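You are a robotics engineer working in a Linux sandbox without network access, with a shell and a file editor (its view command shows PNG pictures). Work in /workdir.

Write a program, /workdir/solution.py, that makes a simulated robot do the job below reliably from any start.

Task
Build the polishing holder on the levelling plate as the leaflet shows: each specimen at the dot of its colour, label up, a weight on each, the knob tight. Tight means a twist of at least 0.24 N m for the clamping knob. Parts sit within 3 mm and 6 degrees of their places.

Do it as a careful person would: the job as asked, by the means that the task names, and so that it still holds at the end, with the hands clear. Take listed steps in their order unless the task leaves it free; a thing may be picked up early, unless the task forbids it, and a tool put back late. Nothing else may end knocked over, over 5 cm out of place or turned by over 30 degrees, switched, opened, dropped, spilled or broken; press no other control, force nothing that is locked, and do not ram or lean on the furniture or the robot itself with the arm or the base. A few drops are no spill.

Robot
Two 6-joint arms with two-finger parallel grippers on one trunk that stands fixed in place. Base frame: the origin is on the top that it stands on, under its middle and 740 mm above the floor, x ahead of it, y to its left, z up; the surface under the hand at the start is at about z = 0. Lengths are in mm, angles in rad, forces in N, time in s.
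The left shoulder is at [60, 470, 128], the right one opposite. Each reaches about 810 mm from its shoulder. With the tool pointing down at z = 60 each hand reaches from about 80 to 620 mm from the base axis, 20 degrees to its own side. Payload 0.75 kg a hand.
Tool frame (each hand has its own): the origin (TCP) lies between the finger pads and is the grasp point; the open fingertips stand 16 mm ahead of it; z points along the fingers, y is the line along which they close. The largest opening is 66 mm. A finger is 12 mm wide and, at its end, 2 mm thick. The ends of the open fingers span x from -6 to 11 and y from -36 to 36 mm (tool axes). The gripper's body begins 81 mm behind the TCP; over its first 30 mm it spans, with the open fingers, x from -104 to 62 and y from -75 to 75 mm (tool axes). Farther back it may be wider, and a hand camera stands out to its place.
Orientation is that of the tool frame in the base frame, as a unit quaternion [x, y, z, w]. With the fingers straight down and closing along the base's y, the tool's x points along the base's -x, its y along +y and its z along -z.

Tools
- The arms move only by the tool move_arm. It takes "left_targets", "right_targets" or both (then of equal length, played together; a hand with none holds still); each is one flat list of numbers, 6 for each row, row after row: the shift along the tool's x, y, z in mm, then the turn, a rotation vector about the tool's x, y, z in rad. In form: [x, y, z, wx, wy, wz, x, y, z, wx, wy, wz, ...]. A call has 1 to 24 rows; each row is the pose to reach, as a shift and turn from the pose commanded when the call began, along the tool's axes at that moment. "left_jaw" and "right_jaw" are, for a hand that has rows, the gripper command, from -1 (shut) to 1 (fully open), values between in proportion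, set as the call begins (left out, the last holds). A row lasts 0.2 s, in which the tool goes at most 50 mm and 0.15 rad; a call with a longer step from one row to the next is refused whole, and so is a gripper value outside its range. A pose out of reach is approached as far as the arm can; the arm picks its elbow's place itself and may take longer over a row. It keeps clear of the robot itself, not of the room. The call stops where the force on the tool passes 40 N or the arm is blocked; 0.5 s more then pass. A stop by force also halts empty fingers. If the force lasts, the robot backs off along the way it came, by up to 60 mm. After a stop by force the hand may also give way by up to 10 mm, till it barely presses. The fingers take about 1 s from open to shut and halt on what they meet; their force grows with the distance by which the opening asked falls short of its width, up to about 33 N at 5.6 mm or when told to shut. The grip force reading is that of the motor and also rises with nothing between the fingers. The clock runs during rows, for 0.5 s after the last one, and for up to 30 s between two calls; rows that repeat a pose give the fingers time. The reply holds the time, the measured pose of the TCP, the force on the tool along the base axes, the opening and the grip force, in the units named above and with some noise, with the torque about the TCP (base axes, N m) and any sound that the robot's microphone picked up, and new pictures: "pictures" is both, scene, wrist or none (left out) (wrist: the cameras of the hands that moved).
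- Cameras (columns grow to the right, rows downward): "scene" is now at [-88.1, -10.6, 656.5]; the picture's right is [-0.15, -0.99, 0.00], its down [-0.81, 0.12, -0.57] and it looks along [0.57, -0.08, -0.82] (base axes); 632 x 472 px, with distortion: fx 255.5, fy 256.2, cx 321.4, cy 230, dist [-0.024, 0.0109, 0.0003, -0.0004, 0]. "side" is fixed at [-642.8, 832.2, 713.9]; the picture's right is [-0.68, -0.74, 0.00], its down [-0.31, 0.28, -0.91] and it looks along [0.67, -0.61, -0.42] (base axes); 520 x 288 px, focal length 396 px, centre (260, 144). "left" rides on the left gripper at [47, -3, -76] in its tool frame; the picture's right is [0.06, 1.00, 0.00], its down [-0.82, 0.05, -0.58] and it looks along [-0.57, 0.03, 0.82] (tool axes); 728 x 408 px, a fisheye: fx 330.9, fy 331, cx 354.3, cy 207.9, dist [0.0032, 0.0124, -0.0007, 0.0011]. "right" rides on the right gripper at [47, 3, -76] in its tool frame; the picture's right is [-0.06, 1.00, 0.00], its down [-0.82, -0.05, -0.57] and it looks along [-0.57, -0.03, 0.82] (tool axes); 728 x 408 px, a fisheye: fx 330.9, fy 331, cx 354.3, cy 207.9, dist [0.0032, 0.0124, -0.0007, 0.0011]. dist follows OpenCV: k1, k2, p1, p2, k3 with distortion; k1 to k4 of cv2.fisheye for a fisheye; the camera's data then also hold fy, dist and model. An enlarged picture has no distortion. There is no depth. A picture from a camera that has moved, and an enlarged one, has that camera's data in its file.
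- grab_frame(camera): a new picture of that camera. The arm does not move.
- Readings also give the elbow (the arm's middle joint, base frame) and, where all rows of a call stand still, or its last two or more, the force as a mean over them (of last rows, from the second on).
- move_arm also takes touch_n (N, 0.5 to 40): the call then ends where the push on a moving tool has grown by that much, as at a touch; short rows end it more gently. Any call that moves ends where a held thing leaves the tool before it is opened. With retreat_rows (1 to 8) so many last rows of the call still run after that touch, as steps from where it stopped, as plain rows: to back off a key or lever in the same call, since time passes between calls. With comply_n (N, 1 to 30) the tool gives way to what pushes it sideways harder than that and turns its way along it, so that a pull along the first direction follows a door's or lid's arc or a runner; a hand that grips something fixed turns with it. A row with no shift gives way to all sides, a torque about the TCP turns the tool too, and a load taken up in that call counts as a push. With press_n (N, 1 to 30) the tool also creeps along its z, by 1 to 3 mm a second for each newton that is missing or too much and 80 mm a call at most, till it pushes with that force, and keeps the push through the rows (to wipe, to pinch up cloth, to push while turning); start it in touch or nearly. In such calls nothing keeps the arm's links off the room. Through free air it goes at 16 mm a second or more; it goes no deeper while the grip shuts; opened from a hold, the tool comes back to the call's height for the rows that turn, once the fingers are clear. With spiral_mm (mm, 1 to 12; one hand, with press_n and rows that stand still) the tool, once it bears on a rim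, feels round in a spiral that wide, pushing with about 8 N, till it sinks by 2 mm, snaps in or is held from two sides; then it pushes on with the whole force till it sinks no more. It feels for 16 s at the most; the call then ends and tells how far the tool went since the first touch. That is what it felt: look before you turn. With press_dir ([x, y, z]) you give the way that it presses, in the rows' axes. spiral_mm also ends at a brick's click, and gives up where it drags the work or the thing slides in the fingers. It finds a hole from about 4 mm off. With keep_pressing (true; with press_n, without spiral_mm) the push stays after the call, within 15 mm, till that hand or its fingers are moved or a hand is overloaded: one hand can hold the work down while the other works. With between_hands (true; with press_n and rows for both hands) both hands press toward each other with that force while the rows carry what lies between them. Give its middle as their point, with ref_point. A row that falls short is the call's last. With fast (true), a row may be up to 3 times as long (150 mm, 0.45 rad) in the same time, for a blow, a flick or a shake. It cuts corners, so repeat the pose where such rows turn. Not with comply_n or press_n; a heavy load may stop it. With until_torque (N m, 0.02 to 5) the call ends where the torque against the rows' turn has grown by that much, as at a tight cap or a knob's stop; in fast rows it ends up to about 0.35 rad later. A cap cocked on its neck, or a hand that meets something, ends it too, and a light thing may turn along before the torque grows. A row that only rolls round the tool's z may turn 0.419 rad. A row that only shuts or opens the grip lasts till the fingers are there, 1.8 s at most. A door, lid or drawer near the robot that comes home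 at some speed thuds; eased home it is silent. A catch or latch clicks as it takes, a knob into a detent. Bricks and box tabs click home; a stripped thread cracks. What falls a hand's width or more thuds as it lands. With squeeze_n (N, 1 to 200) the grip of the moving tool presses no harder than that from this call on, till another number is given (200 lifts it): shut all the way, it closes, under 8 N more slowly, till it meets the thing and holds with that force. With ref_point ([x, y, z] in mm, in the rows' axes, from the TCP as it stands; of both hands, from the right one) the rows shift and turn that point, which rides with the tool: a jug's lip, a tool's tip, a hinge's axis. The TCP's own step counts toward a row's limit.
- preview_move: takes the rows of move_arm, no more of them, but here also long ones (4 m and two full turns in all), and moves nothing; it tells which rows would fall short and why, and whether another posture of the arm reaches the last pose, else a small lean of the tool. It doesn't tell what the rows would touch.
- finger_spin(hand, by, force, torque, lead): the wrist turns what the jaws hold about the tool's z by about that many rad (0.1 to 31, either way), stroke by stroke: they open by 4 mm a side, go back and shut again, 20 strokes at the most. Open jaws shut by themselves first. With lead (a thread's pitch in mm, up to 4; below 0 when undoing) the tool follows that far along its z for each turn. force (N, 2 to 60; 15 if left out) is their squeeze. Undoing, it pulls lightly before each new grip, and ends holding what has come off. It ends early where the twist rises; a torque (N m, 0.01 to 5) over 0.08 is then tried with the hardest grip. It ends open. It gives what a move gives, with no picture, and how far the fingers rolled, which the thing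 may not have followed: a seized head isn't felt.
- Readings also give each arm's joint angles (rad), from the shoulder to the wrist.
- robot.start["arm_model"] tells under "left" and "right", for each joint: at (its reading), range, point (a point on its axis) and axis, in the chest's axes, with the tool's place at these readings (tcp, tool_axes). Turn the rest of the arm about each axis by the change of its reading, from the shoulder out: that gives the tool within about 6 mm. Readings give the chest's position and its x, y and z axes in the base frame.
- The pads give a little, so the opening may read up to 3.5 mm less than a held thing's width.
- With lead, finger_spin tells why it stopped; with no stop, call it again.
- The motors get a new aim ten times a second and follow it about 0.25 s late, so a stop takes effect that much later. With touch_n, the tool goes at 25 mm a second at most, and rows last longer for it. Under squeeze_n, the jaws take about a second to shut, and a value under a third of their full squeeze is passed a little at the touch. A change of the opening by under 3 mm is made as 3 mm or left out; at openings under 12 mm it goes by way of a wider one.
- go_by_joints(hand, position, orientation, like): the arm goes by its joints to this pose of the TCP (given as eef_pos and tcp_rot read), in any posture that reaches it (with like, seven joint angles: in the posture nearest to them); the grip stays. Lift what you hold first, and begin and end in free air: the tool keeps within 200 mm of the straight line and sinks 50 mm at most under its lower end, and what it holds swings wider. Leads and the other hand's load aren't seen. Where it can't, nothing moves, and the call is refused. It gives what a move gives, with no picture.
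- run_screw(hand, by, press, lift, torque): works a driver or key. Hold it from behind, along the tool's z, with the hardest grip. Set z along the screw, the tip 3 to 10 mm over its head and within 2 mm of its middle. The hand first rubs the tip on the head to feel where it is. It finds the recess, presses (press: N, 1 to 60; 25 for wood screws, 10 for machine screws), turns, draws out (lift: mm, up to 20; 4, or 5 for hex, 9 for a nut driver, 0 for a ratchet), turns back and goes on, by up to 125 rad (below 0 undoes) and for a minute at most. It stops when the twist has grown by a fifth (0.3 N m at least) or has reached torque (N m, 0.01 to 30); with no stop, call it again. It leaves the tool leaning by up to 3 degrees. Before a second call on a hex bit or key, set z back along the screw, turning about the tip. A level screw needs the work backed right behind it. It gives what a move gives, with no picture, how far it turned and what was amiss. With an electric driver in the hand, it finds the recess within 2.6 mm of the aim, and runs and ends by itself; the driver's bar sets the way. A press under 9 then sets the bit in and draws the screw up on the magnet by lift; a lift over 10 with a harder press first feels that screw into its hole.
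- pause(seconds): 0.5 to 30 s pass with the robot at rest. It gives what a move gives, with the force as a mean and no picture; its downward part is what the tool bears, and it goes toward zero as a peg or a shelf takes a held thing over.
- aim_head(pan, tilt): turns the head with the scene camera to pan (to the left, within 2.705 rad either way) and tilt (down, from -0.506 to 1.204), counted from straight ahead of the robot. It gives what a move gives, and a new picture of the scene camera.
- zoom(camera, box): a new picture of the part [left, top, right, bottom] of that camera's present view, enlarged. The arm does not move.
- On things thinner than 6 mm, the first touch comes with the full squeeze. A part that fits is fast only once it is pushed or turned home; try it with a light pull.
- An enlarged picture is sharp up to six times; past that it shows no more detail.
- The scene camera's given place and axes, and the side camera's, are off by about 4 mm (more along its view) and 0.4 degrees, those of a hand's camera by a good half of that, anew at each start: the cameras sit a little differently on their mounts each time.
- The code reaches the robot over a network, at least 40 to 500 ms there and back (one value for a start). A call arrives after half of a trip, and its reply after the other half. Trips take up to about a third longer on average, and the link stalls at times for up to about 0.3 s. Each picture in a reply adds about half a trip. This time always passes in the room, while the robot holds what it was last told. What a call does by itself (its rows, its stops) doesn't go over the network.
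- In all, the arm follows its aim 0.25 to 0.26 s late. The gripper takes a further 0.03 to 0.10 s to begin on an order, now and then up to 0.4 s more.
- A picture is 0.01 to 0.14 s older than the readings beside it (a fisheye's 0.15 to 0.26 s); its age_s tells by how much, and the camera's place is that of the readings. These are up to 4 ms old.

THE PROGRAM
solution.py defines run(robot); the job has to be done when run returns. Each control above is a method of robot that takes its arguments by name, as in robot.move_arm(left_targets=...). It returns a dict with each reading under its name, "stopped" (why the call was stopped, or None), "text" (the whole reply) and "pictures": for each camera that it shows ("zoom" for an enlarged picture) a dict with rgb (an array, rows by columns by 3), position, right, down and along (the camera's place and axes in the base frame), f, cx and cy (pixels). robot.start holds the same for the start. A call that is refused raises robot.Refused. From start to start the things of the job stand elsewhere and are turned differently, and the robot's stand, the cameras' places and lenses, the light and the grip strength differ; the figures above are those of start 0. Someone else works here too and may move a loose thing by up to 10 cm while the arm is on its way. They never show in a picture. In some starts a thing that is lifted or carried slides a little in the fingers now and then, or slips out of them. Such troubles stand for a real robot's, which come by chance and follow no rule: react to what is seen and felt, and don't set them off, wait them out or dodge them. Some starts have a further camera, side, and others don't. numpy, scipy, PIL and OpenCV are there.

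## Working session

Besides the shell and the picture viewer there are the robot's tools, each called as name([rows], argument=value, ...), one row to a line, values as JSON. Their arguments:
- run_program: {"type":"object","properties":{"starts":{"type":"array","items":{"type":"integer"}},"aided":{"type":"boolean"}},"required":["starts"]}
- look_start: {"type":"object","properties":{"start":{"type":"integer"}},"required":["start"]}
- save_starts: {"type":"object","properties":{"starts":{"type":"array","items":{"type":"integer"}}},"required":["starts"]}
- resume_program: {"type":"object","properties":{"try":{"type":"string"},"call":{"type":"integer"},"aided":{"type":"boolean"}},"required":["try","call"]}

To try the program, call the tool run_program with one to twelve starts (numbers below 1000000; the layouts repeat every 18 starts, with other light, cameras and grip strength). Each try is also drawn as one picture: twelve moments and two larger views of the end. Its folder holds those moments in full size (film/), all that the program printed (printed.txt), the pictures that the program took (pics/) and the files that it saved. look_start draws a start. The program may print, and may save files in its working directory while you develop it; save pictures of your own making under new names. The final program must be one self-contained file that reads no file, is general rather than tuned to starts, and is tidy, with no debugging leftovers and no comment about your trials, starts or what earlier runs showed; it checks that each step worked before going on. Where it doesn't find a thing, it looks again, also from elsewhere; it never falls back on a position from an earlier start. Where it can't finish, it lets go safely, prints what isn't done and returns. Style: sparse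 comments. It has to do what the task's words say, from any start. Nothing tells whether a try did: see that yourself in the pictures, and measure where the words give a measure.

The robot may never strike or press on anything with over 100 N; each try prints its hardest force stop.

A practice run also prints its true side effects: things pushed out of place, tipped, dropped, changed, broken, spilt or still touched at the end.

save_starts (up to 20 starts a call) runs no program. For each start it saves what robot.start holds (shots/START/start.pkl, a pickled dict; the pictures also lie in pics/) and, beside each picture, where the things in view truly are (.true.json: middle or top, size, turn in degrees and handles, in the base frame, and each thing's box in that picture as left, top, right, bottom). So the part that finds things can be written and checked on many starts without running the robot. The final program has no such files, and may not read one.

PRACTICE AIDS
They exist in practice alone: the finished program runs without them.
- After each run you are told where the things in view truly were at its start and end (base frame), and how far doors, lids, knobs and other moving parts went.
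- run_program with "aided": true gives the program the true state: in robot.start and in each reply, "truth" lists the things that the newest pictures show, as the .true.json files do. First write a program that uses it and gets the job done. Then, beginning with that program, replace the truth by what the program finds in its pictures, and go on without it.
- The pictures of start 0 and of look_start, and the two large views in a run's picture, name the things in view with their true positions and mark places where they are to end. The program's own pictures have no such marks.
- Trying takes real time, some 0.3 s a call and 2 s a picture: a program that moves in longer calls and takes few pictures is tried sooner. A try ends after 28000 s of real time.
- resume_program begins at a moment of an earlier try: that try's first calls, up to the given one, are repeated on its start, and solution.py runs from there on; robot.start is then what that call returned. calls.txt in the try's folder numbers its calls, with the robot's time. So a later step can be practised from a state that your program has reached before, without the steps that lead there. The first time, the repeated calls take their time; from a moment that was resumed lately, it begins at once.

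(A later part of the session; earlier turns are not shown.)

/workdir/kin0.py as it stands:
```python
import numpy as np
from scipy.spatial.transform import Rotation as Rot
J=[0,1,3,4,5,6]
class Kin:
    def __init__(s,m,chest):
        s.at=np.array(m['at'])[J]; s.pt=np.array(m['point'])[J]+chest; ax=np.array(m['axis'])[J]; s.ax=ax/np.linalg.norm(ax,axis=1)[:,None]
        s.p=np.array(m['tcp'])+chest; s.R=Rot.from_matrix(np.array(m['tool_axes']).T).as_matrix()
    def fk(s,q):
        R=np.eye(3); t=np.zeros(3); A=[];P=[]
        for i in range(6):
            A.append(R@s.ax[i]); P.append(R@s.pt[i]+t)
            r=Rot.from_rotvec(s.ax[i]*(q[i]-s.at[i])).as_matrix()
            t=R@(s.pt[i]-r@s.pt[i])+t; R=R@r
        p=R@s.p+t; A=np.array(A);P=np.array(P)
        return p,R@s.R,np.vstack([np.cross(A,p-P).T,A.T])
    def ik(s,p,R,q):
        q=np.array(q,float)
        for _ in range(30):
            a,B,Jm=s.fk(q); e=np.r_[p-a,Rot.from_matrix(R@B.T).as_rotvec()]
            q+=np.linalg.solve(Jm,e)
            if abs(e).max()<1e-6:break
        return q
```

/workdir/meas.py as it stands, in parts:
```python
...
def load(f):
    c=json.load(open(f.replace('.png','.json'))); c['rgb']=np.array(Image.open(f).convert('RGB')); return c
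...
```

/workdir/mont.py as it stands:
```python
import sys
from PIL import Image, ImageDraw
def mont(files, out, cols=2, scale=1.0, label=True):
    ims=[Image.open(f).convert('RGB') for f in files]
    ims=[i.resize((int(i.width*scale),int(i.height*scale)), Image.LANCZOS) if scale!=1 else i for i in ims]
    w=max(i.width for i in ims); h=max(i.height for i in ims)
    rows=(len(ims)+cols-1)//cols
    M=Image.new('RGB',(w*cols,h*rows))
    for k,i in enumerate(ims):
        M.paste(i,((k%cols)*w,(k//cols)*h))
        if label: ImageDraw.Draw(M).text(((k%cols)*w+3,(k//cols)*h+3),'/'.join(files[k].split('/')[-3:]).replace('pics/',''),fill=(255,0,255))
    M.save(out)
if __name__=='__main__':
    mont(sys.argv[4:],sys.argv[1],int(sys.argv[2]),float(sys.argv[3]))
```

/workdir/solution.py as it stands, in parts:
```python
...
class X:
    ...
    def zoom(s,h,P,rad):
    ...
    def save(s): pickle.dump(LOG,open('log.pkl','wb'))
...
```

run_program(starts=[4,6,9])

```text
start 4: the program ran to its end; ended at 128 s after 170 calls; force stops 1, the hardest at 40 N; side effects: none; picture: runs/006_start4/film.png
truly, at the start (base frame, mm): specimen disc middle [253.0, 195.0, 20.0], turned -90.0 degrees; guide disc middle [462.0, 330.0, 19.0], turned 167.0 degrees; spacer ring middle [268.0, 376.0, 12.0], turned 8.0 degrees; green specimen middle [246.0, -228.0, 20.0], turned -56.0 degrees; load weight middle [320.0, -170.0, 32.0], turned -90.0 degrees; black specimen middle [195.0, -170.0, 20.0], turned -90.0 degrees; load weight middle [320.0, -240.0, 32.0], turned -90.0 degrees; yellow specimen middle [200.0, -357.0, 20.0], turned -163.0 degrees; load weight middle [320.0, -310.0, 32.0], turned -90.0 degrees; red specimen middle [254.0, -384.0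, 20.0], turned 94.0 degrees; load weight middle [460.0, -199.0, 31.0], turned -154.0 degrees; blue specimen middle [195.0, -267.0, 20.0], turned -91.0 degrees; load weight middle [452.0, -292.0, 31.0], turned 68.0 degrees; white specimen middle [263.0, -140.0, 20.0], turned 106.0 degrees; load weight middle [466.0, -347.0, 31.0], turned 130.0 degrees; clamping knob middle [285.0, 325.0, 17.0], turned -90.0 degrees
truly, at the end (base frame, mm): specimen disc middle [253.0, 194.0, 20.0], turned -90.0 degrees; guide disc middle [462.0, 330.0, 19.0], turned 167.0 degrees; spacer ring middle [267.0, 375.0, 12.0], turned 7.0 degrees; green specimen middle [246.0, -229.0, 20.0], turned -56.0 degrees; load weight middle [320.0, -170.0, 32.0], turned -90.0 degrees; black specimen middle [195.0, -171.0, 20.0], turned -90.0 degrees; load weight middle [320.0, -240.0, 32.0], turned -90.0 degrees; yellow specimen middle [200.0, -358.0, 20.0], turned -163.0 degrees; load weight middle [320.0, -310.0, 32.0], turned -90.0 degrees; red specimen middle [254.0, -385.0, 20.0], turned 94.0 degrees; load weight middle [460.0, -199.0, 31.0], turned -154.0 degrees; blue specimen middle [195.0, -268.0, 20.0], turned -91.0 degrees; load weight middle [452.0, -292.0, 31.0], turned 68.0 degrees; white specimen middle [263.0, -157.0, 20.0], turned 130.0 degrees; load weight middle [466.0, -347.0, 31.0], turned 130.0 degrees; clamping knob middle [285.0, 324.0, 17.0], turned -90.0 degrees
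force: 0.1
right_joint angles: [0.885, 1.229, 0.0, 0.255, 0.782, 1.967, 2.108]
right_elbow: [252.1, -236.0, 173.1]
right hand out of reach, approached as far as the arm can: row 2 (row 2: joint 2 at its end (1 is at the shoulder); short by 5.0 mm and 0.105 rad)
right joints allow a turn about the tool's z of: [0.873, -5.061]
chest position: [0.1, 0.1, 128.1]
chest axes: [[1.0, 0.0, 0.0], [0.0, 1.0, 0.0], [0.0, 0.0, 1.0]]
head pan, tilt: [0.099, 1.009]
stops so far: 1, the hardest at 40 N
right [208.33420622 -61.71345797 149.06161637] clock: 24.2
left_eef_pos: [298.2, 452.2, 248.3]
left_tcp_rot: [0.0, 1.0, -0.008, -0.002]
left_wrist_force: [0.9, -0.3, 1.0]
left_torque: [0.04, 0.12, 0.01]
left_width: 66.1
left_grip_force: 0.0
left_joint angles: [0.061, -0.393, 0.0, 1.897, 0.016, 1.641, 0.061]
left_elbow: [0.0, 473.9, 428.0]
right_eef_pos: [273.3, 48.6, 73.6]
right_tcp_rot: [0.589, 0.75, -0.142, -0.266]
right_wrist_force: [-3.1, -5.6, 0.5]
right_torque: [0.01, -0.1, -0.03]
right_width: 61.2
right_grip_force: 0.0
right_joint angles: [0.991, 1.155, 0.0, 0.274, 0.597, 1.915, 2.471]
right_elbow: [224.1, -220.0, 194.9]
right hand out of reach, approached as far as the arm can: row 3 (row 3: the arm is stretched; short by 5.0 mm and 0.035 rad)
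right joints allow a turn about the tool's z of: [0.524, -5.411]
chest position: [0.1, 0.1, 128.1]
chest axes: [[1.0, 0.0, 0.0], [0.0, 1.0, 0.0], [0.0, 0.0, 1.0]]
head pan, tilt: [0.099, 1.009]
stops so far: 1, the hardest at 40 N
right [200.5134775  -37.94275217 131.10517879] clock: 32.5
left_eef_pos: [298.2, 452.3, 248.2]
left_tcp_rot: [0.0, 1.0, -0.008, -0.002]
left_wrist_force: [-0.2, -0.8, 0.3]
left_torque: [0.03, 0.08, 0.04]
left_width: 66.1
left_grip_force: 0.0
left_joint angles: [0.059, -0.393, 0.0, 1.897, 0.017, 1.641, 0.061]
left_elbow: [0.0, 473.9, 428.0]
right_eef_pos: [275.8, 48.4, 58.8]
right_tcp_rot: [0.41, 0.835, -0.087, -0.356]
right_wrist_force: [-3.8, -3.8, 0.7]
right_torque: [0.05, -0.13, -0.13]
right_width: 61.2
right_grip_force: 0.0
right_joint angles: [0.951, 1.216, 0.0, 0.258, 0.73, 1.913, 2.03]
right_elbow: [235.0, -224.2, 176.0]
right hand out of reach, approached as far as the arm can: row 1 (row 1: joint 2 at its end (1 is at the shoulder); short by 3.0 mm and 0.052 rad)
right joints allow a turn about the tool's z of: [1.047, -5.061]
chest position: [0.1, 0.1, 128.1]
chest axes: [[1.0, 0.0, 0.0], [0.0, 1.0, 0.0], [0.0, 0.0, 1.0]]
head pan, tilt: [0.099, 1.009]
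stops so far: 1, the hardest at 40 N

start 6: the program ran to its end; ended at 134 s after 170 calls; force stops 1, the hardest at 40 N; side effects: none; picture: runs/006_start6/film.png
truly, at the start (base frame, mm): specimen disc middle [253.0, 195.0, 20.0], turned -90.0 degrees; guide disc middle [461.0, 348.0, 19.0], turned -49.0 degrees; spacer ring middle [53.0, 158.0, 6.0], turned -97.0 degrees; green specimen middle [226.0, -288.0, 20.0], turned -32.0 degrees; load weight middle [316.0, -134.0, 31.0], turned 65.0 degrees; black specimen middle [111.0, -38.0, 12.0], turned -43.0 degrees; load weight middle [320.0, -240.0, 32.0], turned -90.0 degrees; yellow specimen middle [178.0, -350.0, 20.0], turned -118.0 degrees; load weight middle [340.0, -371.0, 31.0], turned 98.0 degrees; red specimen middle [276.0, -360.0, 20.0], turned -56.0 degrees; load weight middle [458.0, -164.0, 31.0], turned -53.0 degrees; blue specimen middle [122.0, -286.0, 12.0], turned -102.0 degrees; load weight middle [437.0, -277.0, 31.0], turned -161.0 degrees; white specimen middle [266.0, -172.0, 20.0], turned 86.0 degrees; load weight middle [407.0, -342.0, 31.0], turned 70.0 degrees; clamping knob middle [244.0, 334.0, 17.0], turned 66.0 degrees
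truly, at the end (base frame, mm): specimen disc middle [253.0, 195.0, 20.0], turned -90.0 degrees; guide disc middle [461.0, 348.0, 19.0], turned -49.0 degrees; spacer ring middle [53.0, 158.0, 6.0], turned -97.0 degrees; green specimen middle [226.0, -288.0, 20.0], turned -32.0 degrees; load weight middle [316.0, -134.0, 31.0], turned 65.0 degrees; black specimen middle [111.0, -38.0, 12.0], turned -43.0 degrees; load weight middle [320.0, -240.0, 32.0], turned -90.0 degrees; yellow specimen middle [178.0, -350.0, 20.0], turned -118.0 degrees; load weight middle [340.0, -371.0, 31.0], turned 98.0 degrees; red specimen middle [276.0, -360.0, 20.0], turned -56.0 degrees; load weight middle [458.0, -164.0, 31.0], turned -53.0 degrees; blue specimen middle [122.0, -286.0, 12.0], turned -102.0 degrees; load weight middle [437.0, -277.0, 31.0], turned -161.0 degrees; white specimen middle [266.0, -172.0, 20.0], turned 86.0 degrees; load weight middle [407.0, -342.0, 31.0], turned 70.0 degrees; clamping knob middle [244.0, 334.0, 17.0], turned 66.0 degrees
ight_grip_force: 0.2
right_joint angles: [1.012, 1.154, 0.0, 0.278, 0.574, 2.033, 2.251]
right_elbow: [218.0, -217.0, 195.1]
right hand out of reach, approached as far as the arm can: row 4 (row 4: the arm is stretched; short by 17.0 mm and 0.105 rad)
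right joints allow a turn about the tool's z of: [0.698, -5.236]
chest position: [-0.1, 0.2, 128.1]
chest axes: [[1.0, 0.0, 0.0], [0.0, 1.0, 0.0], [0.0, 0.0, 1.0]]
head pan, tilt: [0.033, 1.068]
stops so far: 1, the hardest at 40 N
right [209.12161954 -49.25024295 140.42499888] clock: 32.3
left_eef_pos: [300.2, 450.8, 247.3]
left_tcp_rot: [-0.001, 1.0, -0.009, -0.002]
left_wrist_force: [0.0, -0.7, 0.5]
left_torque: [0.01, 0.03, 0.02]
left_width: 66.0
left_grip_force: 0.1
left_joint angles: [0.065, -0.386, 0.0, 1.894, 0.017, 1.635, 0.066]
left_elbow: [2.1, 474.0, 428.0]
right_eef_pos: [260.8, 26.1, 65.3]
right_tcp_rot: [0.278, 0.883, -0.104, -0.364]
right_wrist_force: [2.5, 3.1, 0.4]
right_torque: [0.11, 0.06, -0.04]
right_width: 66.0
right_grip_force: 0.0
right_joint angles: [0.965, 1.162, 0.0, 0.356, 0.703, 2.002, 1.752]
right_elbow: [230.0, -224.0, 191.9]
right hand out of reach, approached as far as the arm can: row 5 (row 5: the arm is stretched; short by 3.0 mm and 0.017 rad)
right joints allow a turn about the tool's z of: [1.222, -4.712]
chest position: [-0.1, 0.2, 128.1]
chest axes: [[1.0, 0.0, 0.0], [0.0, 1.0, 0.0], [0.0, 0.0, 1.0]]
head pan, tilt: [0.033, 1.068]
stops so far: 1, the hardest at 40 N
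right [200.5134775  -37.94275217 131.10517879] clock: 33.4
left_eef_pos: [300.3, 450.8, 247.3]
left_tcp_rot: [-0.001, 1.0, -0.009, -0.002]
left_wrist_force: [0.6, -0.7, 0.2]
left_torque: [0.03, 0.03, 0.01]
left_width: 66.0
left_grip_force: 0.1
left_joint angles: [0.065, -0.386, 0.0, 1.894, 0.017, 1.635, 0.066]
left_elbow: [2.1, 474.0, 428.0]
right_eef_pos: [261.7, 24.9, 60.1]
right_tcp_rot: [0.324, 0.869, -0.131, -0.351]
right_wrist_force: [-3.0, -4.0, 1.7]
right_torque: [0.05, -0.14, -0.16]
right_width: 66.0
right_grip_force: 0.1
right_joint angles: [0.969, 1.225, 0.0, 0.244, 0.703, 2.054, 1.895]
right_elbow: [231.9, -221.1, 173.0]
right hand out of reach, approached as far as the arm can: row 2 (row 2: joint 2 at its end (1 is at the shoulder); short by 5.0 mm and 0.105 rad)
right joints allow a turn about the tool's z of: [1.047, -4.887]
chest position: [-0.1, 0.2, 128.1]
chest axes: [[1.0, 0.0, 0.0], [0.0, 1.0, 0.0], [0.0, 0.0, 1.0]]
head pan, tilt: [0.033, 1.068]
stops so far: 1, the hardest at 40 N

start 9: the program ran to its end; ended at 155 s after 170 calls; force stops 1, the hardest at 40 N; side effects: none; picture: runs/006_start9/film.png
truly, at the start (base frame, mm): specimen disc middle [253.0, 195.0, 20.0], turned -90.0 degrees; guide disc middle [443.0, 351.0, 19.0], turned -158.0 degrees; spacer ring middle [218.0, 375.0, 12.0], turned 138.0 degrees; green specimen middle [258.0, -240.0, 20.0], turned -90.0 degrees; load weight middle [320.0, -170.0, 32.0], turned -90.0 degrees; black specimen middle [77.0, -169.0, 12.0], turned -50.0 degrees; load weight middle [320.0, -240.0, 32.0], turned -90.0 degrees; yellow specimen middle [19.0, -259.0, 12.0], turned -152.0 degrees; load weight middle [338.0, -375.0, 31.0], turned 27.0 degrees;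 red specimen middle [226.0, -396.0, 18.0], turned -146.0 degrees; load weight middle [380.0, -170.0, 32.0], turned -90.0 degrees; blue specimen middle [202.0, -286.0, 20.0], turned 82.0 degrees; load weight middle [380.0, -240.0, 32.0], turned -90.0 degrees; white specimen middle [273.0, -178.0, 20.0], turned 171.0 degrees; load weight middle [427.0, -342.0, 31.0], turned -51.0 degrees; clamping knob middle [285.0, 325.0, 17.0], turned -90.0 degrees
truly, at the end (base frame, mm): specimen disc middle [253.0, 195.0, 20.0], turned -90.0 degrees; guide disc middle [443.0, 351.0, 19.0], turned -158.0 degrees; spacer ring middle [218.0, 375.0, 12.0], turned 138.0 degrees; green specimen middle [258.0, -240.0, 20.0], turned -90.0 degrees; load weight middle [320.0, -170.0, 32.0], turned -90.0 degrees; black specimen middle [77.0, -169.0, 12.0], turned -50.0 degrees; load weight middle [320.0, -240.0, 32.0], turned -90.0 degrees; yellow specimen middle [19.0, -259.0, 12.0], turned -152.0 degrees; load weight middle [338.0, -375.0, 31.0], turned 27.0 degrees; red specimen middle [226.0, -396.0, 18.0], turned -146.0 degrees; load weight middle [380.0, -170.0, 32.0], turned -90.0 degrees; blue specimen middle [202.0, -286.0, 20.0], turned 82.0 degrees; load weight middle [380.0, -240.0, 32.0], turned -90.0 degrees; white specimen middle [273.0, -178.0, 20.0], turned 171.0 degrees; load weight middle [427.0, -342.0, 31.0], turned -51.0 degrees; clamping knob middle [285.0, 325.0, 17.0], turned -90.0 degrees
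oint angles: [1.011, 1.108, 0.0, 0.36, 0.562, 2.004, 2.182]
right_elbow: [217.1, -220.1, 209.1]
right hand out of reach, approached as far as the arm can: row 4 (row 4: the arm is stretched; short by 17.0 mm and 0.087 rad)
right joints allow a turn about the tool's z of: [0.873, -5.236]
chest position: [-0.2, -0.2, 128.0]
chest axes: [[1.0, 0.0, 0.0], [0.0, 1.0, 0.0], [0.0, 0.0, 1.0]]
head pan, tilt: [-0.019, 1.131]
stops so far: 1, the hardest at 40 N
right [209.12161954 -49.25024295 140.42499888] clock: 35.9
left_eef_pos: [300.5, 449.8, 247.5]
left_tcp_rot: [0.001, 1.0, -0.01, -0.003]
left_wrist_force: [-0.2, -0.3, 0.7]
left_torque: [-0.02, 0.0, 0.01]
left_width: 66.1
left_grip_force: 0.0
left_joint angles: [0.068, -0.384, 0.0, 1.892, 0.019, 1.637, 0.066]
left_elbow: [3.1, 474.1, 428.0]
right_eef_pos: [258.0, 17.7, 65.9]
right_tcp_rot: [0.256, 0.886, -0.12, -0.366]
right_wrist_force: [-11.1, -21.1, 4.4]
right_torque: [0.38, -0.3, -0.54]
right_width: 66.1
right_grip_force: 0.3
right_joint angles: [0.967, 1.159, 0.0, 0.37, 0.696, 2.04, 1.717]
right_elbow: [230.0, -224.1, 193.9]
right hand out of reach, approached as far as the arm can: row 5 (row 5: joint 2 at its end (1 is at the shoulder); short by 3.0 mm and 0.017 rad)
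right joints allow a turn about the tool's z of: [1.222, -4.712]
chest position: [-0.2, -0.2, 128.0]
chest axes: [[1.0, 0.0, 0.0], [0.0, 1.0, 0.0], [0.0, 0.0, 1.0]]
head pan, tilt: [-0.019, 1.131]
stops so far: 1, the hardest at 40 N
right [200.5134775  -37.94275217 131.10517879] clock: 37.3
left_eef_pos: [300.5, 449.8, 247.5]
left_tcp_rot: [0.001, 1.0, -0.01, -0.003]
left_wrist_force: [-1.0, -0.4, -0.1]
left_torque: [-0.02, -0.01, 0.02]
left_width: 66.1
left_grip_force: 0.1
left_joint angles: [0.068, -0.384, 0.0, 1.892, 0.019, 1.637, 0.066]
left_elbow: [3.1, 474.1, 428.0]
right_eef_pos: [260.8, 17.1, 63.3]
right_tcp_rot: [0.297, 0.875, -0.141, -0.355]
right_wrist_force: [-6.2, -15.7, 7.3]
right_torque: [0.62, -0.23, -0.56]
right_width: 66.1
right_grip_force: 0.1
right_joint angles: [0.967, 1.223, 0.0, 0.246, 0.702, 2.094, 1.85]
right_elbow: [231.8, -220.9, 174.1]
right hand out of reach, approached as far as the arm can: row 2 (row 2: joint 2 at its end (1 is at the shoulder); short by 5.0 mm and 0.105 rad)
right joints allow a turn about the tool's z of: [1.222, -4.887]
chest position: [-0.2, -0.2, 128.0]
chest axes: [[1.0, 0.0, 0.0], [0.0, 1.0, 0.0], [0.0, 0.0, 1.0]]
head pan, tilt: [-0.019, 1.131]
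stops so far: 1, the hardest at 40 N
```

```bash
cd /workdir; ls -l --time-style=full-iso runs | cut -c40-; python3 mont.py v/a.png 2 1 $(ls runs/006_start4/pics/*zoom.png | sed -n '3,6p')
```

```text
8 05:02:46.195300286 +0000 002_start0
8 05:07:31.471312319 +0000 003_start4
8 05:09:43.527317889 +0000 004_start4
8 05:13:07.483326491 +0000 005_start22
8 05:16:53.339336018 +0000 006_start4
8 05:16:44.651335651 +0000 006_start6
8 05:17:30.927337603 +0000 006_start9
```

View /workdir/v/a.png

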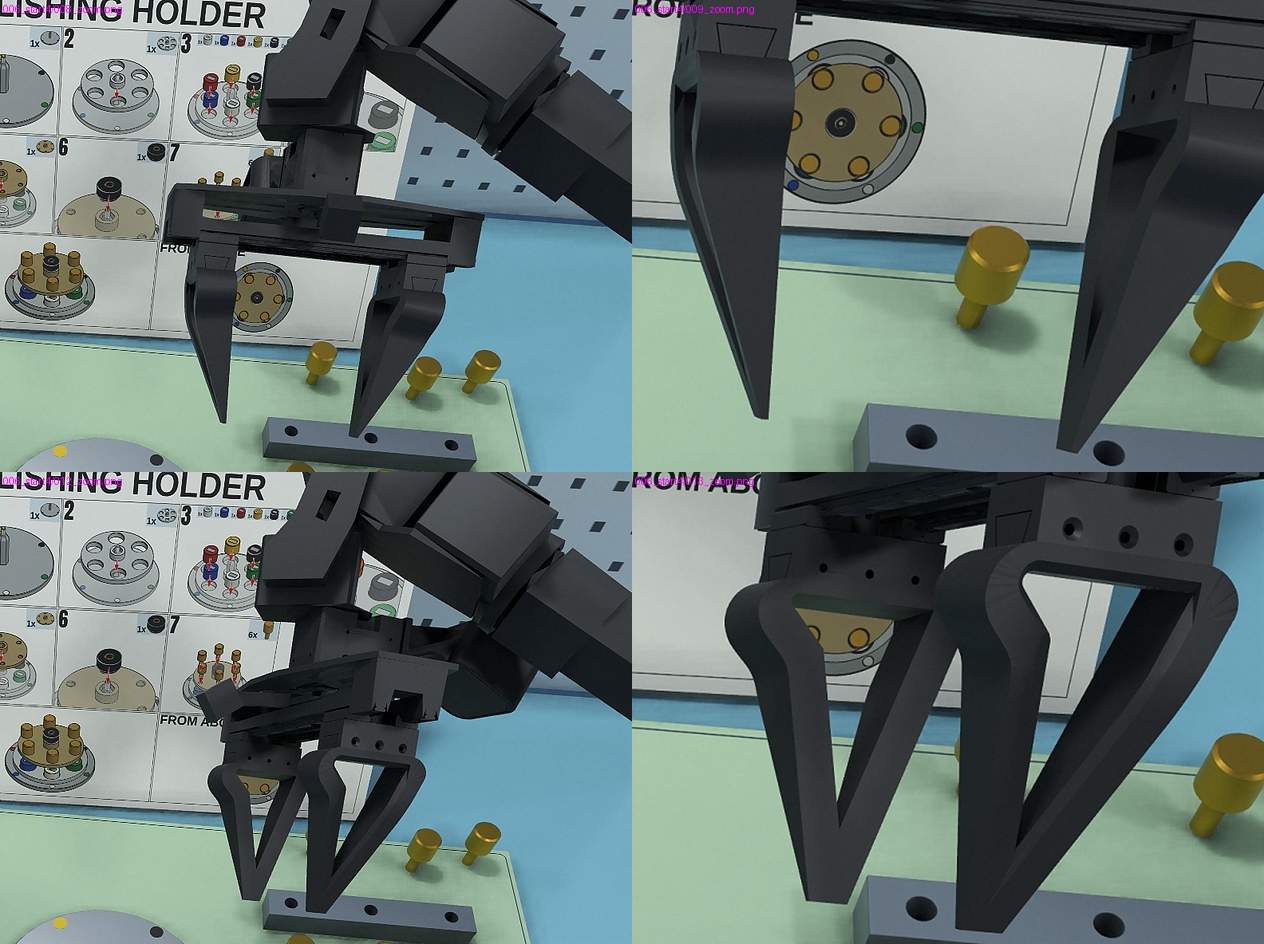

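```bash
cd /workdir; grep -v -E '^(left_|right_[twgf]|right_elbow|chest|head|right joints)' runs/006_start6/printed.txt | cut -c1-260 | head -24; python3 - <<'E'
import pickle,numpy as np
L=pickle.load(open('runs/006_start6/log.pkl','rb'))
for l in L[1:24]:
    if l[0]=='go': print(l[1],l[2].round(),l[3][:,2].round(2),l[4][l[1]+'_eef_pos'],l[4][l[1]+'_joint angles'],l[4]['stopped'])
E
```

```text
right [ 300. -350.  250.] clock: 12.9
right_eef_pos: [205.6, -105.6, 289.0]
right_joint angles: [0.892, 0.422, 0.0, 1.012, 0.792, 2.19, 2.457]
right hand out of reach, approached as far as the arm can: row 1 (row 1: joint 5 at its end (1 is at the shoulder); short by 11.0 mm and 0.07 rad)
right [265.37280386 -40.42910133 154.95253435] clock: 15.5
right_eef_pos: [283.6, 6.5, 54.8]
right_joint angles: [0.874, 0.883, 0.0, 0.951, 0.74, 1.63, 2.295]
stops so far: 1, the hardest at 40 N
stopped in row 10 (right hand): the force on the tool passed its limit at 40 N (the readings are from after the stop); the commanded pose is now the measured one
right [237.55305566 -39.30764136 164.50043874] clock: 21.1
right_eef_pos: [285.1, 8.6, 70.8]
right_joint angles: [0.909, 1.211, 0.0, 0.251, 0.733, 2.086, 1.92]
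right hand out of reach, approached as far as the arm can: row 3 (row 3: joint 2 at its end (1 is at the shoulder); short by 4.0 mm and 0.087 rad)
stops so far: 1, the hardest at 40 N
right [208.33420622 -61.71345797 149.06161637] clock: 24.7
right_eef_pos: [258.0, 29.3, 75.9]
right_joint angles: [1.012, 1.154, 0.0, 0.278, 0.574, 2.033, 2.251]
right hand out of reach, approached as far as the arm can: row 4 (row 4: the arm is stretched; short by 17.0 mm and 0.105 rad)
stops so far: 1, the hardest at 40 N
right [209.12161954 -49.25024295 140.42499888] clock: 32.3
right_eef_pos: [260.8, 26.1, 65.3]
right_joint angles: [0.965, 1.162, 0.0, 0.356, 0.703, 2.002, 1.752]
right hand out of reach, approached as far as the arm can: row 5 (row 5: the arm is stretched; short by 3.0 mm and 0.017 rad)
stops so far: 1, the hardest at 40 N
left [300. 450. 250.] [ 0.  0. -1.] [301.5, 450.7, 248.1] [0.066, -0.382, 0.0, 1.89, 0.017, 1.635, 0.066] None
right [ 300. -350.  250.] [ 0.  0. -1.] [301.7, -349.9, 250.5] [0.461, -0.291, 0.0, 1.803, 0.002, 1.632, 0.461] None
right [ 260. -100.  300.] [ 0.  0. -1.] [259.2, -99.9, 297.9] [1.08, 0.265, 0.0, 0.979, -0.007, 1.897, 1.077] None
right [ 200. -100.  300.] [-0.78  0.   -0.62] [200.3, -98.5, 300.8] [0.901, 0.426, 0.0, 0.972, 0.838, 2.19, 1.248] None
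right [ 200. -100.  300.] [-0.78  0.   -0.62] [200.4, -98.4, 298.8] [0.901, 0.431, 0.0, 0.976, 0.84, 2.19, 2.543] None
right [ 300. -350.  250.] [ 0.  0. -1.] [205.6, -105.6, 289.0] [0.892, 0.422, 0.0, 1.012, 0.792, 2.19, 2.457] None
right [265. -40. 155.] [-0.26  0.23 -0.94] [283.6, 6.5, 54.8] [0.874, 0.883, 0.0, 0.951, 0.74, 1.63, 2.295] stopped in row 10 (right hand): the force on the tool passed its limit at 40 N (the readings are from after the stop); the commanded pose is now the measured one
right [246. -57. 147.] [ 0.05  0.36 -0.93] [266.7, 11.8, 66.8] [1.007, 0.909, 0.0, 0.747, 0.438, 1.772, 1.607] None
right [269. -47. 150.] [-0.17  0.15 -0.97] [284.4, -2.7, 67.5] [0.878, 0.942, 0.0, 0.798, 0.703, 1.805, 2.021] None
right [238. -39. 165.] [ 0.14  0.09 -0.99] [285.1, 8.6, 70.8] [0.909, 1.211, 0.0, 0.251, 0.733, 2.086, 1.92] None
right [279. -92. 146.] [-0.13  0.42 -0.9 ] [237.1, -21.5, 79.7] [1.011, 0.52, 0.0, 1.391, 0.475, 1.314, 2.175] None
right [208. -62. 149.] [ 0.23  0.23 -0.95] [258.0, 29.3, 75.9] [1.012, 1.154, 0.0, 0.278, 0.574, 2.033, 2.251] None
```

```bash
cd /workdir; mkdir -p src
cat > src/a_base.py <<'E'
"""Builds the polishing holder: disc, specimens, ring, guide disc, knob, weights."""
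import cv2
import numpy as np
from numpy.linalg import inv, norm
from scipy.spatial.transform import Rotation

UP = np.array([0.0, 0.0, 1.0])
SIXTHS = np.radians(60 * np.arange(6))


class Failed(Exception):
    """A step did not work out."""


# ---------------------------------------------------------------- geometry

def unit(v):
    return np.asarray(v, float) / max(norm(v), 1e-9)


def turn(vector):
    return cv2.Rodrigues(np.asarray(vector, float))[0]


def turn_vector(rotation):
    return Rotation.from_matrix(rotation).as_rotvec()


def frame(rotation=None, origin=(0, 0, 0)):
    pose = np.eye(4)
    if rotation is not None:
        pose[:3, :3] = rotation
    pose[:3, 3] = origin
    return pose


def shifted(pose, shift):
    return frame(pose[:3, :3], pose[:3, 3] + shift)


def spun(pose, angle):
    return pose @ frame(turn(UP * angle))


def apply(pose, points):
    return np.asarray(points, float) @ pose[:3, :3].T + pose[:3, 3]


def angle_between(a, b):
    return np.arctan2(norm(np.cross(a, b)), np.dot(a, b))


def swing(a, b):
    """The shortest turn that takes direction a to direction b."""
    axis = np.cross(a, b)
    if norm(axis) < 1e-9:
        axis = np.cross(a, [0.6, 0.8, 0.0])
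    return turn(unit(axis) * angle_between(a, b))


def heading(pose):
    return np.arctan2(pose[1, 0], pose[0, 0])


def tilt(pose):
    return angle_between(pose[:3, 2], UP)


def wrap(angle, period=2 * np.pi):
    return (angle + period / 2) % period - period / 2


def around(radius, angles, z=0.0):
    return np.stack([radius * np.cos(angles), radius * np.sin(angles), z + 0 * angles], -1)


E
cat > src/b_shape.py <<'E'
# ---------------------------------------------------------------- shapes

class Shape:
    """Upright cylinders (x, y, radius, bottom, top) and visible circles (x, y, radius, z)."""

    def __init__(self, solids, circles, flanks=()):
        self.solids = np.array(solids, float).reshape(-1, 5)
        self.circles = np.array(circles, float).reshape(-1, 4)
        self.flanks = np.array(flanks, float).reshape(-1, 5)
        ends = np.r_[self.solids[:, 3:].ravel(), self.circles[:, 3]]
        self.low, self.high = ends.min(), ends.max()
        spans = np.r_[self.solids[:, :3], self.circles[:, :3]]
        self.radius = (np.hypot(spans[:, 0], spans[:, 1]) + spans[:, 2]).max()
        self.size = np.hypot(self.radius, (self.high - self.low) / 2)

    def __add__(self, other):
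        return Shape(np.r_[self.solids, other.solids], np.r_[self.circles, other.circles],
                     np.r_[self.flanks, other.flanks])

    def at(self, place):
        x, y, z = place
        return Shape(self.solids + [x, y, 0, z, z], self.circles + [x, y, 0, z],
                     self.flanks + [x, y, 0, z, z])

    def hides(self, points, eye, grow=0.0):
        hidden = np.zeros(len(points), bool)
        way = eye - points
        a = np.maximum((way[:, :2] ** 2).sum(1), 1e-9)
        rise = np.where(abs(way[:, 2]) < 1e-6, 1e-6, way[:, 2])
        for x, y, radius, bottom, top in self.solids:
            off = points[:, :2] - [x, y]
            b = (off * way[:, :2]).sum(1)
            room = b * b - a * ((off ** 2).sum(1) - (radius + grow) ** 2)
            root = np.sqrt(np.maximum(room, 0))
            t0, t1 = (bottom - grow - points[:, 2]) / rise, (top + grow - points[:, 2]) / rise
            enter = np.maximum(np.maximum((-b - root) / a, np.minimum(t0, t1)), 0)
            leave = np.minimum(np.minimum((-b + root) / a, np.maximum(t0, t1)), 1)
            hidden |= (room > 0) & (leave > enter)
        return hidden

    def outline(self, eye):
        """Points and tangents of the edges that are seen from eye."""
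        points, tangents = [], []
        for x, y, radius, z in self.circles:
            angles = np.linspace(0, 2 * np.pi, int(12 * radius ** 0.5), endpoint=False)
            points.append(around(radius, angles, z) + [x, y, 0])
            tangents.append(around(1, angles + np.pi / 2))
        for x, y, radius, bottom, top in self.flanks:
            distance = np.hypot(eye[0] - x, eye[1] - y)
            if distance < 1.2 * radius:
                continue
            heights = np.arange(bottom + 1.5, top - 1, 2.5)
            for side in (-1, 1):
                angle = np.arctan2(eye[1] - y, eye[0] - x) + side * np.arccos(radius / distance)
                points.append(around(radius, angle + 0 * heights, heights) + [x, y, 0])
                tangents.append(np.tile(UP, (len(heights), 1)))
        points, tangents = np.vstack(points), np.vstack(tangents)
        seen = ~self.hides(points, eye, -0.3)
        return points[seen], tangents[seen]

    def distance(self, points):
        """From each point to the nearest solid; negative inside."""
        s = self.solids[:, None, :]
        across = np.hypot(points[:, 0] - s[..., 0], points[:, 1] - s[..., 1]) - s[..., 2]
        along = np.maximum(s[..., 3] - points[:, 2], points[:, 2] - s[..., 4])
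        outside = np.hypot(np.maximum(across, 0), np.maximum(along, 0))
        return (outside + np.minimum(np.maximum(across, along), 0)).min(0)


def six(at, radius, z):
    return [(x, y, radius, z) for x, y, _ in around(at, SIXTHS)]


# Sizes in mm. A loose part has its origin in its middle; the plate has it on its top face.
PITCH_RADIUS, DOT_RADIUS, PLATE_HEIGHT, MAT_HEIGHT = 56.0, 86.0, 20.0, 8.0
PLATE = Shape([(0, 0, 93, -12, 0), (0, 0, 10.4, 0, 57), (0, 0, 4, 57, 70)],
              [(0, 0, 93, 0)] + six(DOT_RADIUS, 6, 0))
DISC = Shape([(0, 0, 78, -12, -2), (0, 0, 16, -2, 12)],
             [(0, 0, 78, -2), (0, 0, 16, 12)] + six(PITCH_RADIUS, 17.5, -2))
GUIDE = Shape([(0, 0, 68, -11, -3), (0, 0, 16, -3, 11)],
              [(0, 0, 68, -3), (0, 0, 16, 11)] + six(PITCH_RADIUS, 5.4, -4))


E
cat > src/c_view.py <<'E'
# ---------------------------------------------------------------- pictures

def camera_pose(picture):
    axes = np.array([picture["right"], picture["down"], picture["along"]], float).T
    return frame(Rotation.from_matrix(axes).as_matrix(), picture["position"])


class View:
    """An enlarged picture with its camera's pose in the frame of choice."""

    def __init__(self, picture, pose):
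        self.rgb = np.ascontiguousarray(picture["rgb"], np.uint8)
        self.pose, self.eye = pose, pose[:3, 3]
        self.f, self.centre = picture["f"], np.array([picture["cx"], picture["cy"]]) - 0.5
        self.height, self.width = self.rgb.shape[:2]
        self.tone = cv2.GaussianBlur(16 * np.sqrt(self.rgb.astype(np.float32) + 8), (0, 0), 1.0)
        self.free = np.ones(self.rgb.shape[:2], np.uint8)
        self.responses = {}

    def project(self, points):
        local = (np.asarray(points, float) - self.eye) @ self.pose[:3, :3]
        return local[..., :2] / np.maximum(local[..., 2:], 1.0) * self.f + self.centre

    def ray(self, pixels):
        flat = (np.asarray(pixels, float) - self.centre) / self.f
        return np.concatenate([flat, np.ones_like(flat[..., :1])], -1) @ self.pose[:3, :3].T

    def on_level(self, pixels, z):
        way = self.ray(pixels)
        return self.eye + way * (z - self.eye[2]) / way[..., 2:]

    def scale(self, point):
        """Pixels to a millimetre at that point."""
        return self.f / max((point - self.eye) @ self.pose[:3, 2], 20.0)

    def shows(self, pixels):
        u, v = np.round(np.moveaxis(pixels, -1, 0)).astype(int)
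        inside = (u >= 3) & (v >= 3) & (u < self.width - 3) & (v < self.height - 3)
        return inside & (self.free[v * inside, u * inside] > 0)

    def sample(self, image, pixels):
        grid = np.atleast_2d(pixels).astype(np.float32).reshape(len(pixels), -1, 2)
        values = cv2.remap(image, grid, None, cv2.INTER_LINEAR, borderMode=cv2.BORDER_REPLICATE)
        return values.reshape(pixels.shape[:-1] + image.shape[2:])

    def cover(self, corners):
        """Leaves out what lies behind a convex body."""
        hull = cv2.convexHull(np.clip(self.project(corners), -9000, 9000).astype(np.int32))
        cv2.fillConvexPoly(self.free, hull, 0)

    def contour(self, shape, pose, others=()):
        """The shape's visible edge points, their pixels and their normals in the picture."""
        points, tangents = shape.outline(apply(inv(pose), self.eye))
        points, tangents = apply(pose, points), tangents @ pose[:3, :3].T
        pixels = self.project(points)
        seen = self.shows(pixels)
        for other, place in others:
            back = inv(place)
            seen &= ~other.hides(apply(back, points), apply(back, self.eye), 1.0)
        along = self.project(points + 0.1 * tangents) - pixels
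        along /= np.maximum(norm(along, axis=1, keepdims=True), 1e-9)
        return points[seen], pixels[seen], (along[:, ::-1] * [1, -1])[seen]

    def edges(self, pixels, normals, reach):
        """For each pixel, the offset and strength of the likeliest edge along its normal."""
        step = max(0.5, reach / 16)
        gap = max(1, int(round(0.9 / step)))
        offsets = np.arange(-np.ceil(reach / step) - gap - 1, np.ceil(reach / step) + gap + 2) * step
        line = pixels[:, None] + offsets[:, None] * normals[:, None]
        along = (normals[:, ::-1] * [1, -1])[:, None]
        rows = [self.sample(self.tone, line + k * along) for k in (-2.5, 0, 2.5)]
        profile = sum(rows) / 3
        slope = norm(profile[:, 2 * gap:] - profile[:, :-2 * gap], axis=2)
        slant = norm(rows[2] - rows[0], axis=2)[:, gap:-gap]
        offsets = offsets[gap + 1:-gap - 1]
        before, here, after = slope[:, :-2], slope[:, 1:-1], slope[:, 2:]
        peak = (here >= before) & (here >= after) & (here > 0.7 * slant[:, 1:-1])
        merit = peak * np.sqrt(here) * np.exp(-0.8 * (offsets / reach) ** 2)
        k = merit.argmax(1)
        a, b, c, good = (m[np.arange(len(k)), k] for m in (before, here, after, peak))
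        fine = np.clip(0.5 * (a - c) / np.minimum(a - 2 * b + c, -1e-6), -0.5, 0.5)
        return offsets[k] + step * fine, b * good

    def response(self, shrink):
        """How well an edge of each of eight directions shows, on a coarser grid."""
        if shrink not in self.responses:
            small = cv2.resize(self.tone, None, fx=1 / shrink, fy=1 / shrink,
                               interpolation=cv2.INTER_AREA)
            gx, gy = (cv2.Sobel(small, cv2.CV_32F, *d) / 4 for d in ((1, 0), (0, 1)))
            xx, xy, yy = (gx * gx).sum(2), (gx * gy).sum(2), (gy * gy).sum(2)
            maps = []
            for angle in np.arange(8) * np.pi / 8:
                c, s = np.cos(angle), np.sin(angle)
                across = np.maximum(c * c * xx + 2 * c * s * xy + s * s * yy, 0)
                net = np.sqrt(across) - 1.5 * np.sqrt(np.maximum(xx + yy - across, 0)) - 2
                net = np.maximum(net, 0).astype(np.float32)
                maps.append(cv2.GaussianBlur(net / (net + 10), (0, 0), 0.8))
            self.responses[shrink] = maps
        return self.responses[shrink]


class Fit:
    """A pose, with the share of the outline that the picture bears out."""

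    def __init__(self, pose, support=0.0, count=0):
        self.pose, self.support, self.count = pose, support, count


def refine(view, shape, pose, reach=3.0, slack=(10.0, 0.15), others=(), prior=None):
    """Moves the pose till the outline lies on the picture's edges.

    reach is how far off the outline may be (mm); slack is how far (mm, rad) the pose may
    stray from the prior.
    """
    prior = pose if prior is None else prior
    stiffness = 1 / np.repeat(slack, 3) ** 2 if len(slack) == 2 else 1 / np.array(slack) ** 2
    scale = view.scale(pose[:3, 3])
    finest = max(2.0, 0.5 * scale)
    for span in np.geomspace(max(reach * scale, finest), finest, 5).tolist() + [finest] * 2:
        points, pixels, normals = view.contour(shape, pose, others)
        if len(points) < 12:
            return Fit(pose)
        offsets, strengths = view.edges(pixels, normals, span)
        trust = strengths ** 2 / (strengths ** 2 + 25)
        local = (points - view.eye) @ view.pose[:3, :3]
        pull = np.c_[normals, -(normals * local[:, :2]).sum(1) / local[:, 2]]
        pull = (pull * view.f / local[:, 2:]) @ view.pose[:3, :3].T
        jacobian = np.c_[pull, np.cross(points - pose[:3, 3], pull)]
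        stray = np.r_[pose[:3, 3] - prior[:3, 3], turn_vector(pose[:3, :3] @ prior[:3, :3].T)]
        step = np.zeros(6)
        for softness in np.array([1.0, 0.5, 0.3, 0.2, 0.2]) * span:
            weights = trust / (1 + ((offsets - jacobian @ step) / softness) ** 2) ** 2 / span ** 2
            lhs = (jacobian.T * weights) @ jacobian + np.diag(stiffness)
            step = np.linalg.solve(lhs, jacobian.T @ (weights * offsets) - stiffness * stray)
        pose = frame(turn(step[3:]) @ pose[:3, :3], pose[:3, 3] + step[:3])
    close = np.exp(-((offsets - jacobian @ step) / (0.5 * finest)) ** 2)
    return Fit(pose, float((trust * close).mean()), len(points))


def slide(view, shape, guesses, reach, others=(), keep=3):
    """Slides each guess across the picture; returns those that then match the edges best."""
    scale = view.scale(guesses[0][:3, 3])
    shrink = max(1, int(round(scale * max(0.5, shape.radius / 70))))
    half = int(np.ceil(reach * scale / shrink))
    maps = [np.pad(m, half + 1) for m in view.response(shrink)]
    rows, columns = np.mgrid[-half:half + 1, -half:half + 1]
    nearness = 1 - 0.15 * (rows ** 2 + columns ** 2) / half ** 2
    found = []
    for pose in guesses:
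        _, pixels, normals = view.contour(shape, pose, others)
        if len(pixels) < 12:
            continue
        bins = np.round(np.arctan2(normals[:, 1], normals[:, 0]) * 8 / np.pi).astype(int) % 8
        cells = np.round((pixels + 0.5) / shrink - 0.5).astype(int) + 1
        total = sum(maps[b][v:v + 2 * half + 1, u:u + 2 * half + 1]
                    for b, (u, v) in zip(bins, cells)) * nearness / len(bins)
        v, u = np.unravel_index(total.argmax(), total.shape)
        middle = pose[:3, 3]
        old = view.ray(view.project(middle))
        new = view.ray(view.project(middle) + shrink * np.array([u - half, v - half]))
        found.append((total.max(), shifted(pose, (new - old) * norm(middle - view.eye) / norm(old))))
    return [pose for _, pose in sorted(found, key=lambda f: -f[0])[:keep]]


def locate(view, shape, pose, reach, slack=(10.0, 0.15), others=(), spins=(0.0,)):
    """Finds a shape that is within about reach (mm) of the given pose."""
    way = unit(pose[:3, 3] - view.eye)
    stride = norm(pose[:3, 3] - view.eye) * max(0.02, 0.7 / shape.radius)
    count = int(min(reach, 1.5 * slack[0]) / stride + 0.5)
    guesses = [shifted(spun(pose, spin), way * stride * k)
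               for k in range(-count, count + 1) for spin in spins]
    fits = [refine(view, shape, guess, max(1.5, shape.radius / 30), slack, others)
            for guess in slide(view, shape, guesses, reach, others)]
    return max(fits, key=lambda fit: fit.support, default=Fit(pose))


E
cat > dev.py <<'E'
import glob, json, pickle, sys, os
from PIL import Image
for f in sorted(glob.glob('/workdir/src/[a-y]_*.py')): exec(compile(open(f).read(),f,'exec'))
np.set_printoptions(suppress=True,linewidth=170,precision=2)
def loadpic(f):
    c=json.load(open(f.replace('.png','.json'))); c['rgb']=np.array(Image.open(f).convert('RGB')); return c
def draw(view,items,others=()):
    im=view.rgb.copy(); im[view.free==0]//=2; im[view.free==0,2]+=50
    for shape,pose in items:
        for u in view.contour(shape,pose,others)[1]: cv2.circle(im,(int(u[0]*16),int(u[1]*16)),22,(255,0,255),-1,cv2.LINE_AA,4)
    return im
def sheet(ims,out,cols=4,size=400):
    ims=[cv2.resize(i,None,fx=size/max(i.shape[:2]),fy=size/max(i.shape[:2]),interpolation=cv2.INTER_AREA) for i in ims]
    h=max(i.shape[0] for i in ims)
    M=np.zeros((-(-len(ims)//cols)*h,cols*size,3),np.uint8)
    for k,i in enumerate(ims): M[k//cols*h:k//cols*h+i.shape[0],k%cols*size:k%cols*size+i.shape[1]]=i
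    Image.fromarray(M).save(out)
E
cat > t1.py <<'E'
from dev import *
from kin0 import Kin as K0, J
import time
out={}
for run in ('006_start4','006_start6','006_start9'):
    L=pickle.load(open(f'runs/{run}/log.pkl','rb')); files=sorted(glob.glob(f'runs/{run}/pics/*zoom.png'))
    Z=[];cmd=None
    for l in L:
        if l[0]=='go': cmd=frame(l[3],l[2])
        if l[0]=='zoom': Z.append((l,cmd))
    print(len(Z),len(files))
    c=loadpic(files[0]); v=View(c,camera_pose(c)); P=locate(v,PLATE,frame(turn(UP*np.pi/6),(268,-10,20)),15)
    c=loadpic(files[1]); v=View(c,camera_pose(c)); D=locate(v,DISC,frame(turn(UP*np.pi/6),(253,195,20)),15)
    print(P.pose[:3,3],np.degrees(turn_vector(P.pose[:3,:3])),P.support,D.pose[:3,3],np.degrees(turn_vector(D.pose[:3,:3])),D.support)
    K=K0(L[0][1]['arm_model']['left'],np.array([0,0,128.]))
    k=0; ims=[]; rows=[]
    for (l,cmd),f in zip(Z,files):
        if l[1]!='left': continue
        c=loadpic(f); v=View(c,camera_pose(c)); r=l[2]
        sh,T=(DISC,frame(turn(UP*np.pi/6),(253,195,20))) if 7<=k<14 else (PLATE,frame(turn(UP*np.pi/6),(268,-10,20)))
        t=time.time(); F=locate(v,sh,T,20,spins=np.radians([-6,-4,-2,0,2,4,6])); k+=1
        Tr=frame(Rotation.from_quat(r['left_tcp_rot']).as_matrix(),r['left_eef_pos']); Tt=T@inv(F.pose)@Tr
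        q=K.ik(Tr[:3,3],Tr[:3,:3],np.array(r['left_joint angles'])[J]); qt=K.ik(Tt[:3,3],Tt[:3,:3],q); qc=K.ik(cmd[:3,3],cmd[:3,:3],q)
        rows.append((q,qt,qc))
        if run=='006_start4' or k<=14: print(k,'%.2f'%F.support,(Tt[:3,3]-Tr[:3,3]).round(1),np.degrees(turn_vector(Tt[:3,:3]@Tr[:3,:3].T)).round(1),'b',(1000*(qt-q)).round(),'q',q.round(2) if k<=14 else (1000*q).round(),'e',(1000*(q-qc)).round())
        ims.append(draw(v,[(sh,F.pose)]))
    out[run]=rows
sheet(ims[:12],'v/a.png',4,360)
E
python3 t1.py
```

```text
84 84
[270.07 -12.22  22.06] [ 0.21  0.16 29.54] 0.8375022905503512 [254.92 193.31  22.02] [ 0.36 -0.09 29.65] 0.8572848520314167Traceback (most recent call last):
  File "/workdir/t1.py", line 22, in <module>
    Tr=frame(Rotation.from_quat(r['left_tcp_rot']).as_matrix(),r['left_eef_pos']); Tt=T@inv(F.pose)@Tr
                                ~^^^^^^^^^^^^^^^^
KeyError: 'left_tcp_rot'
```

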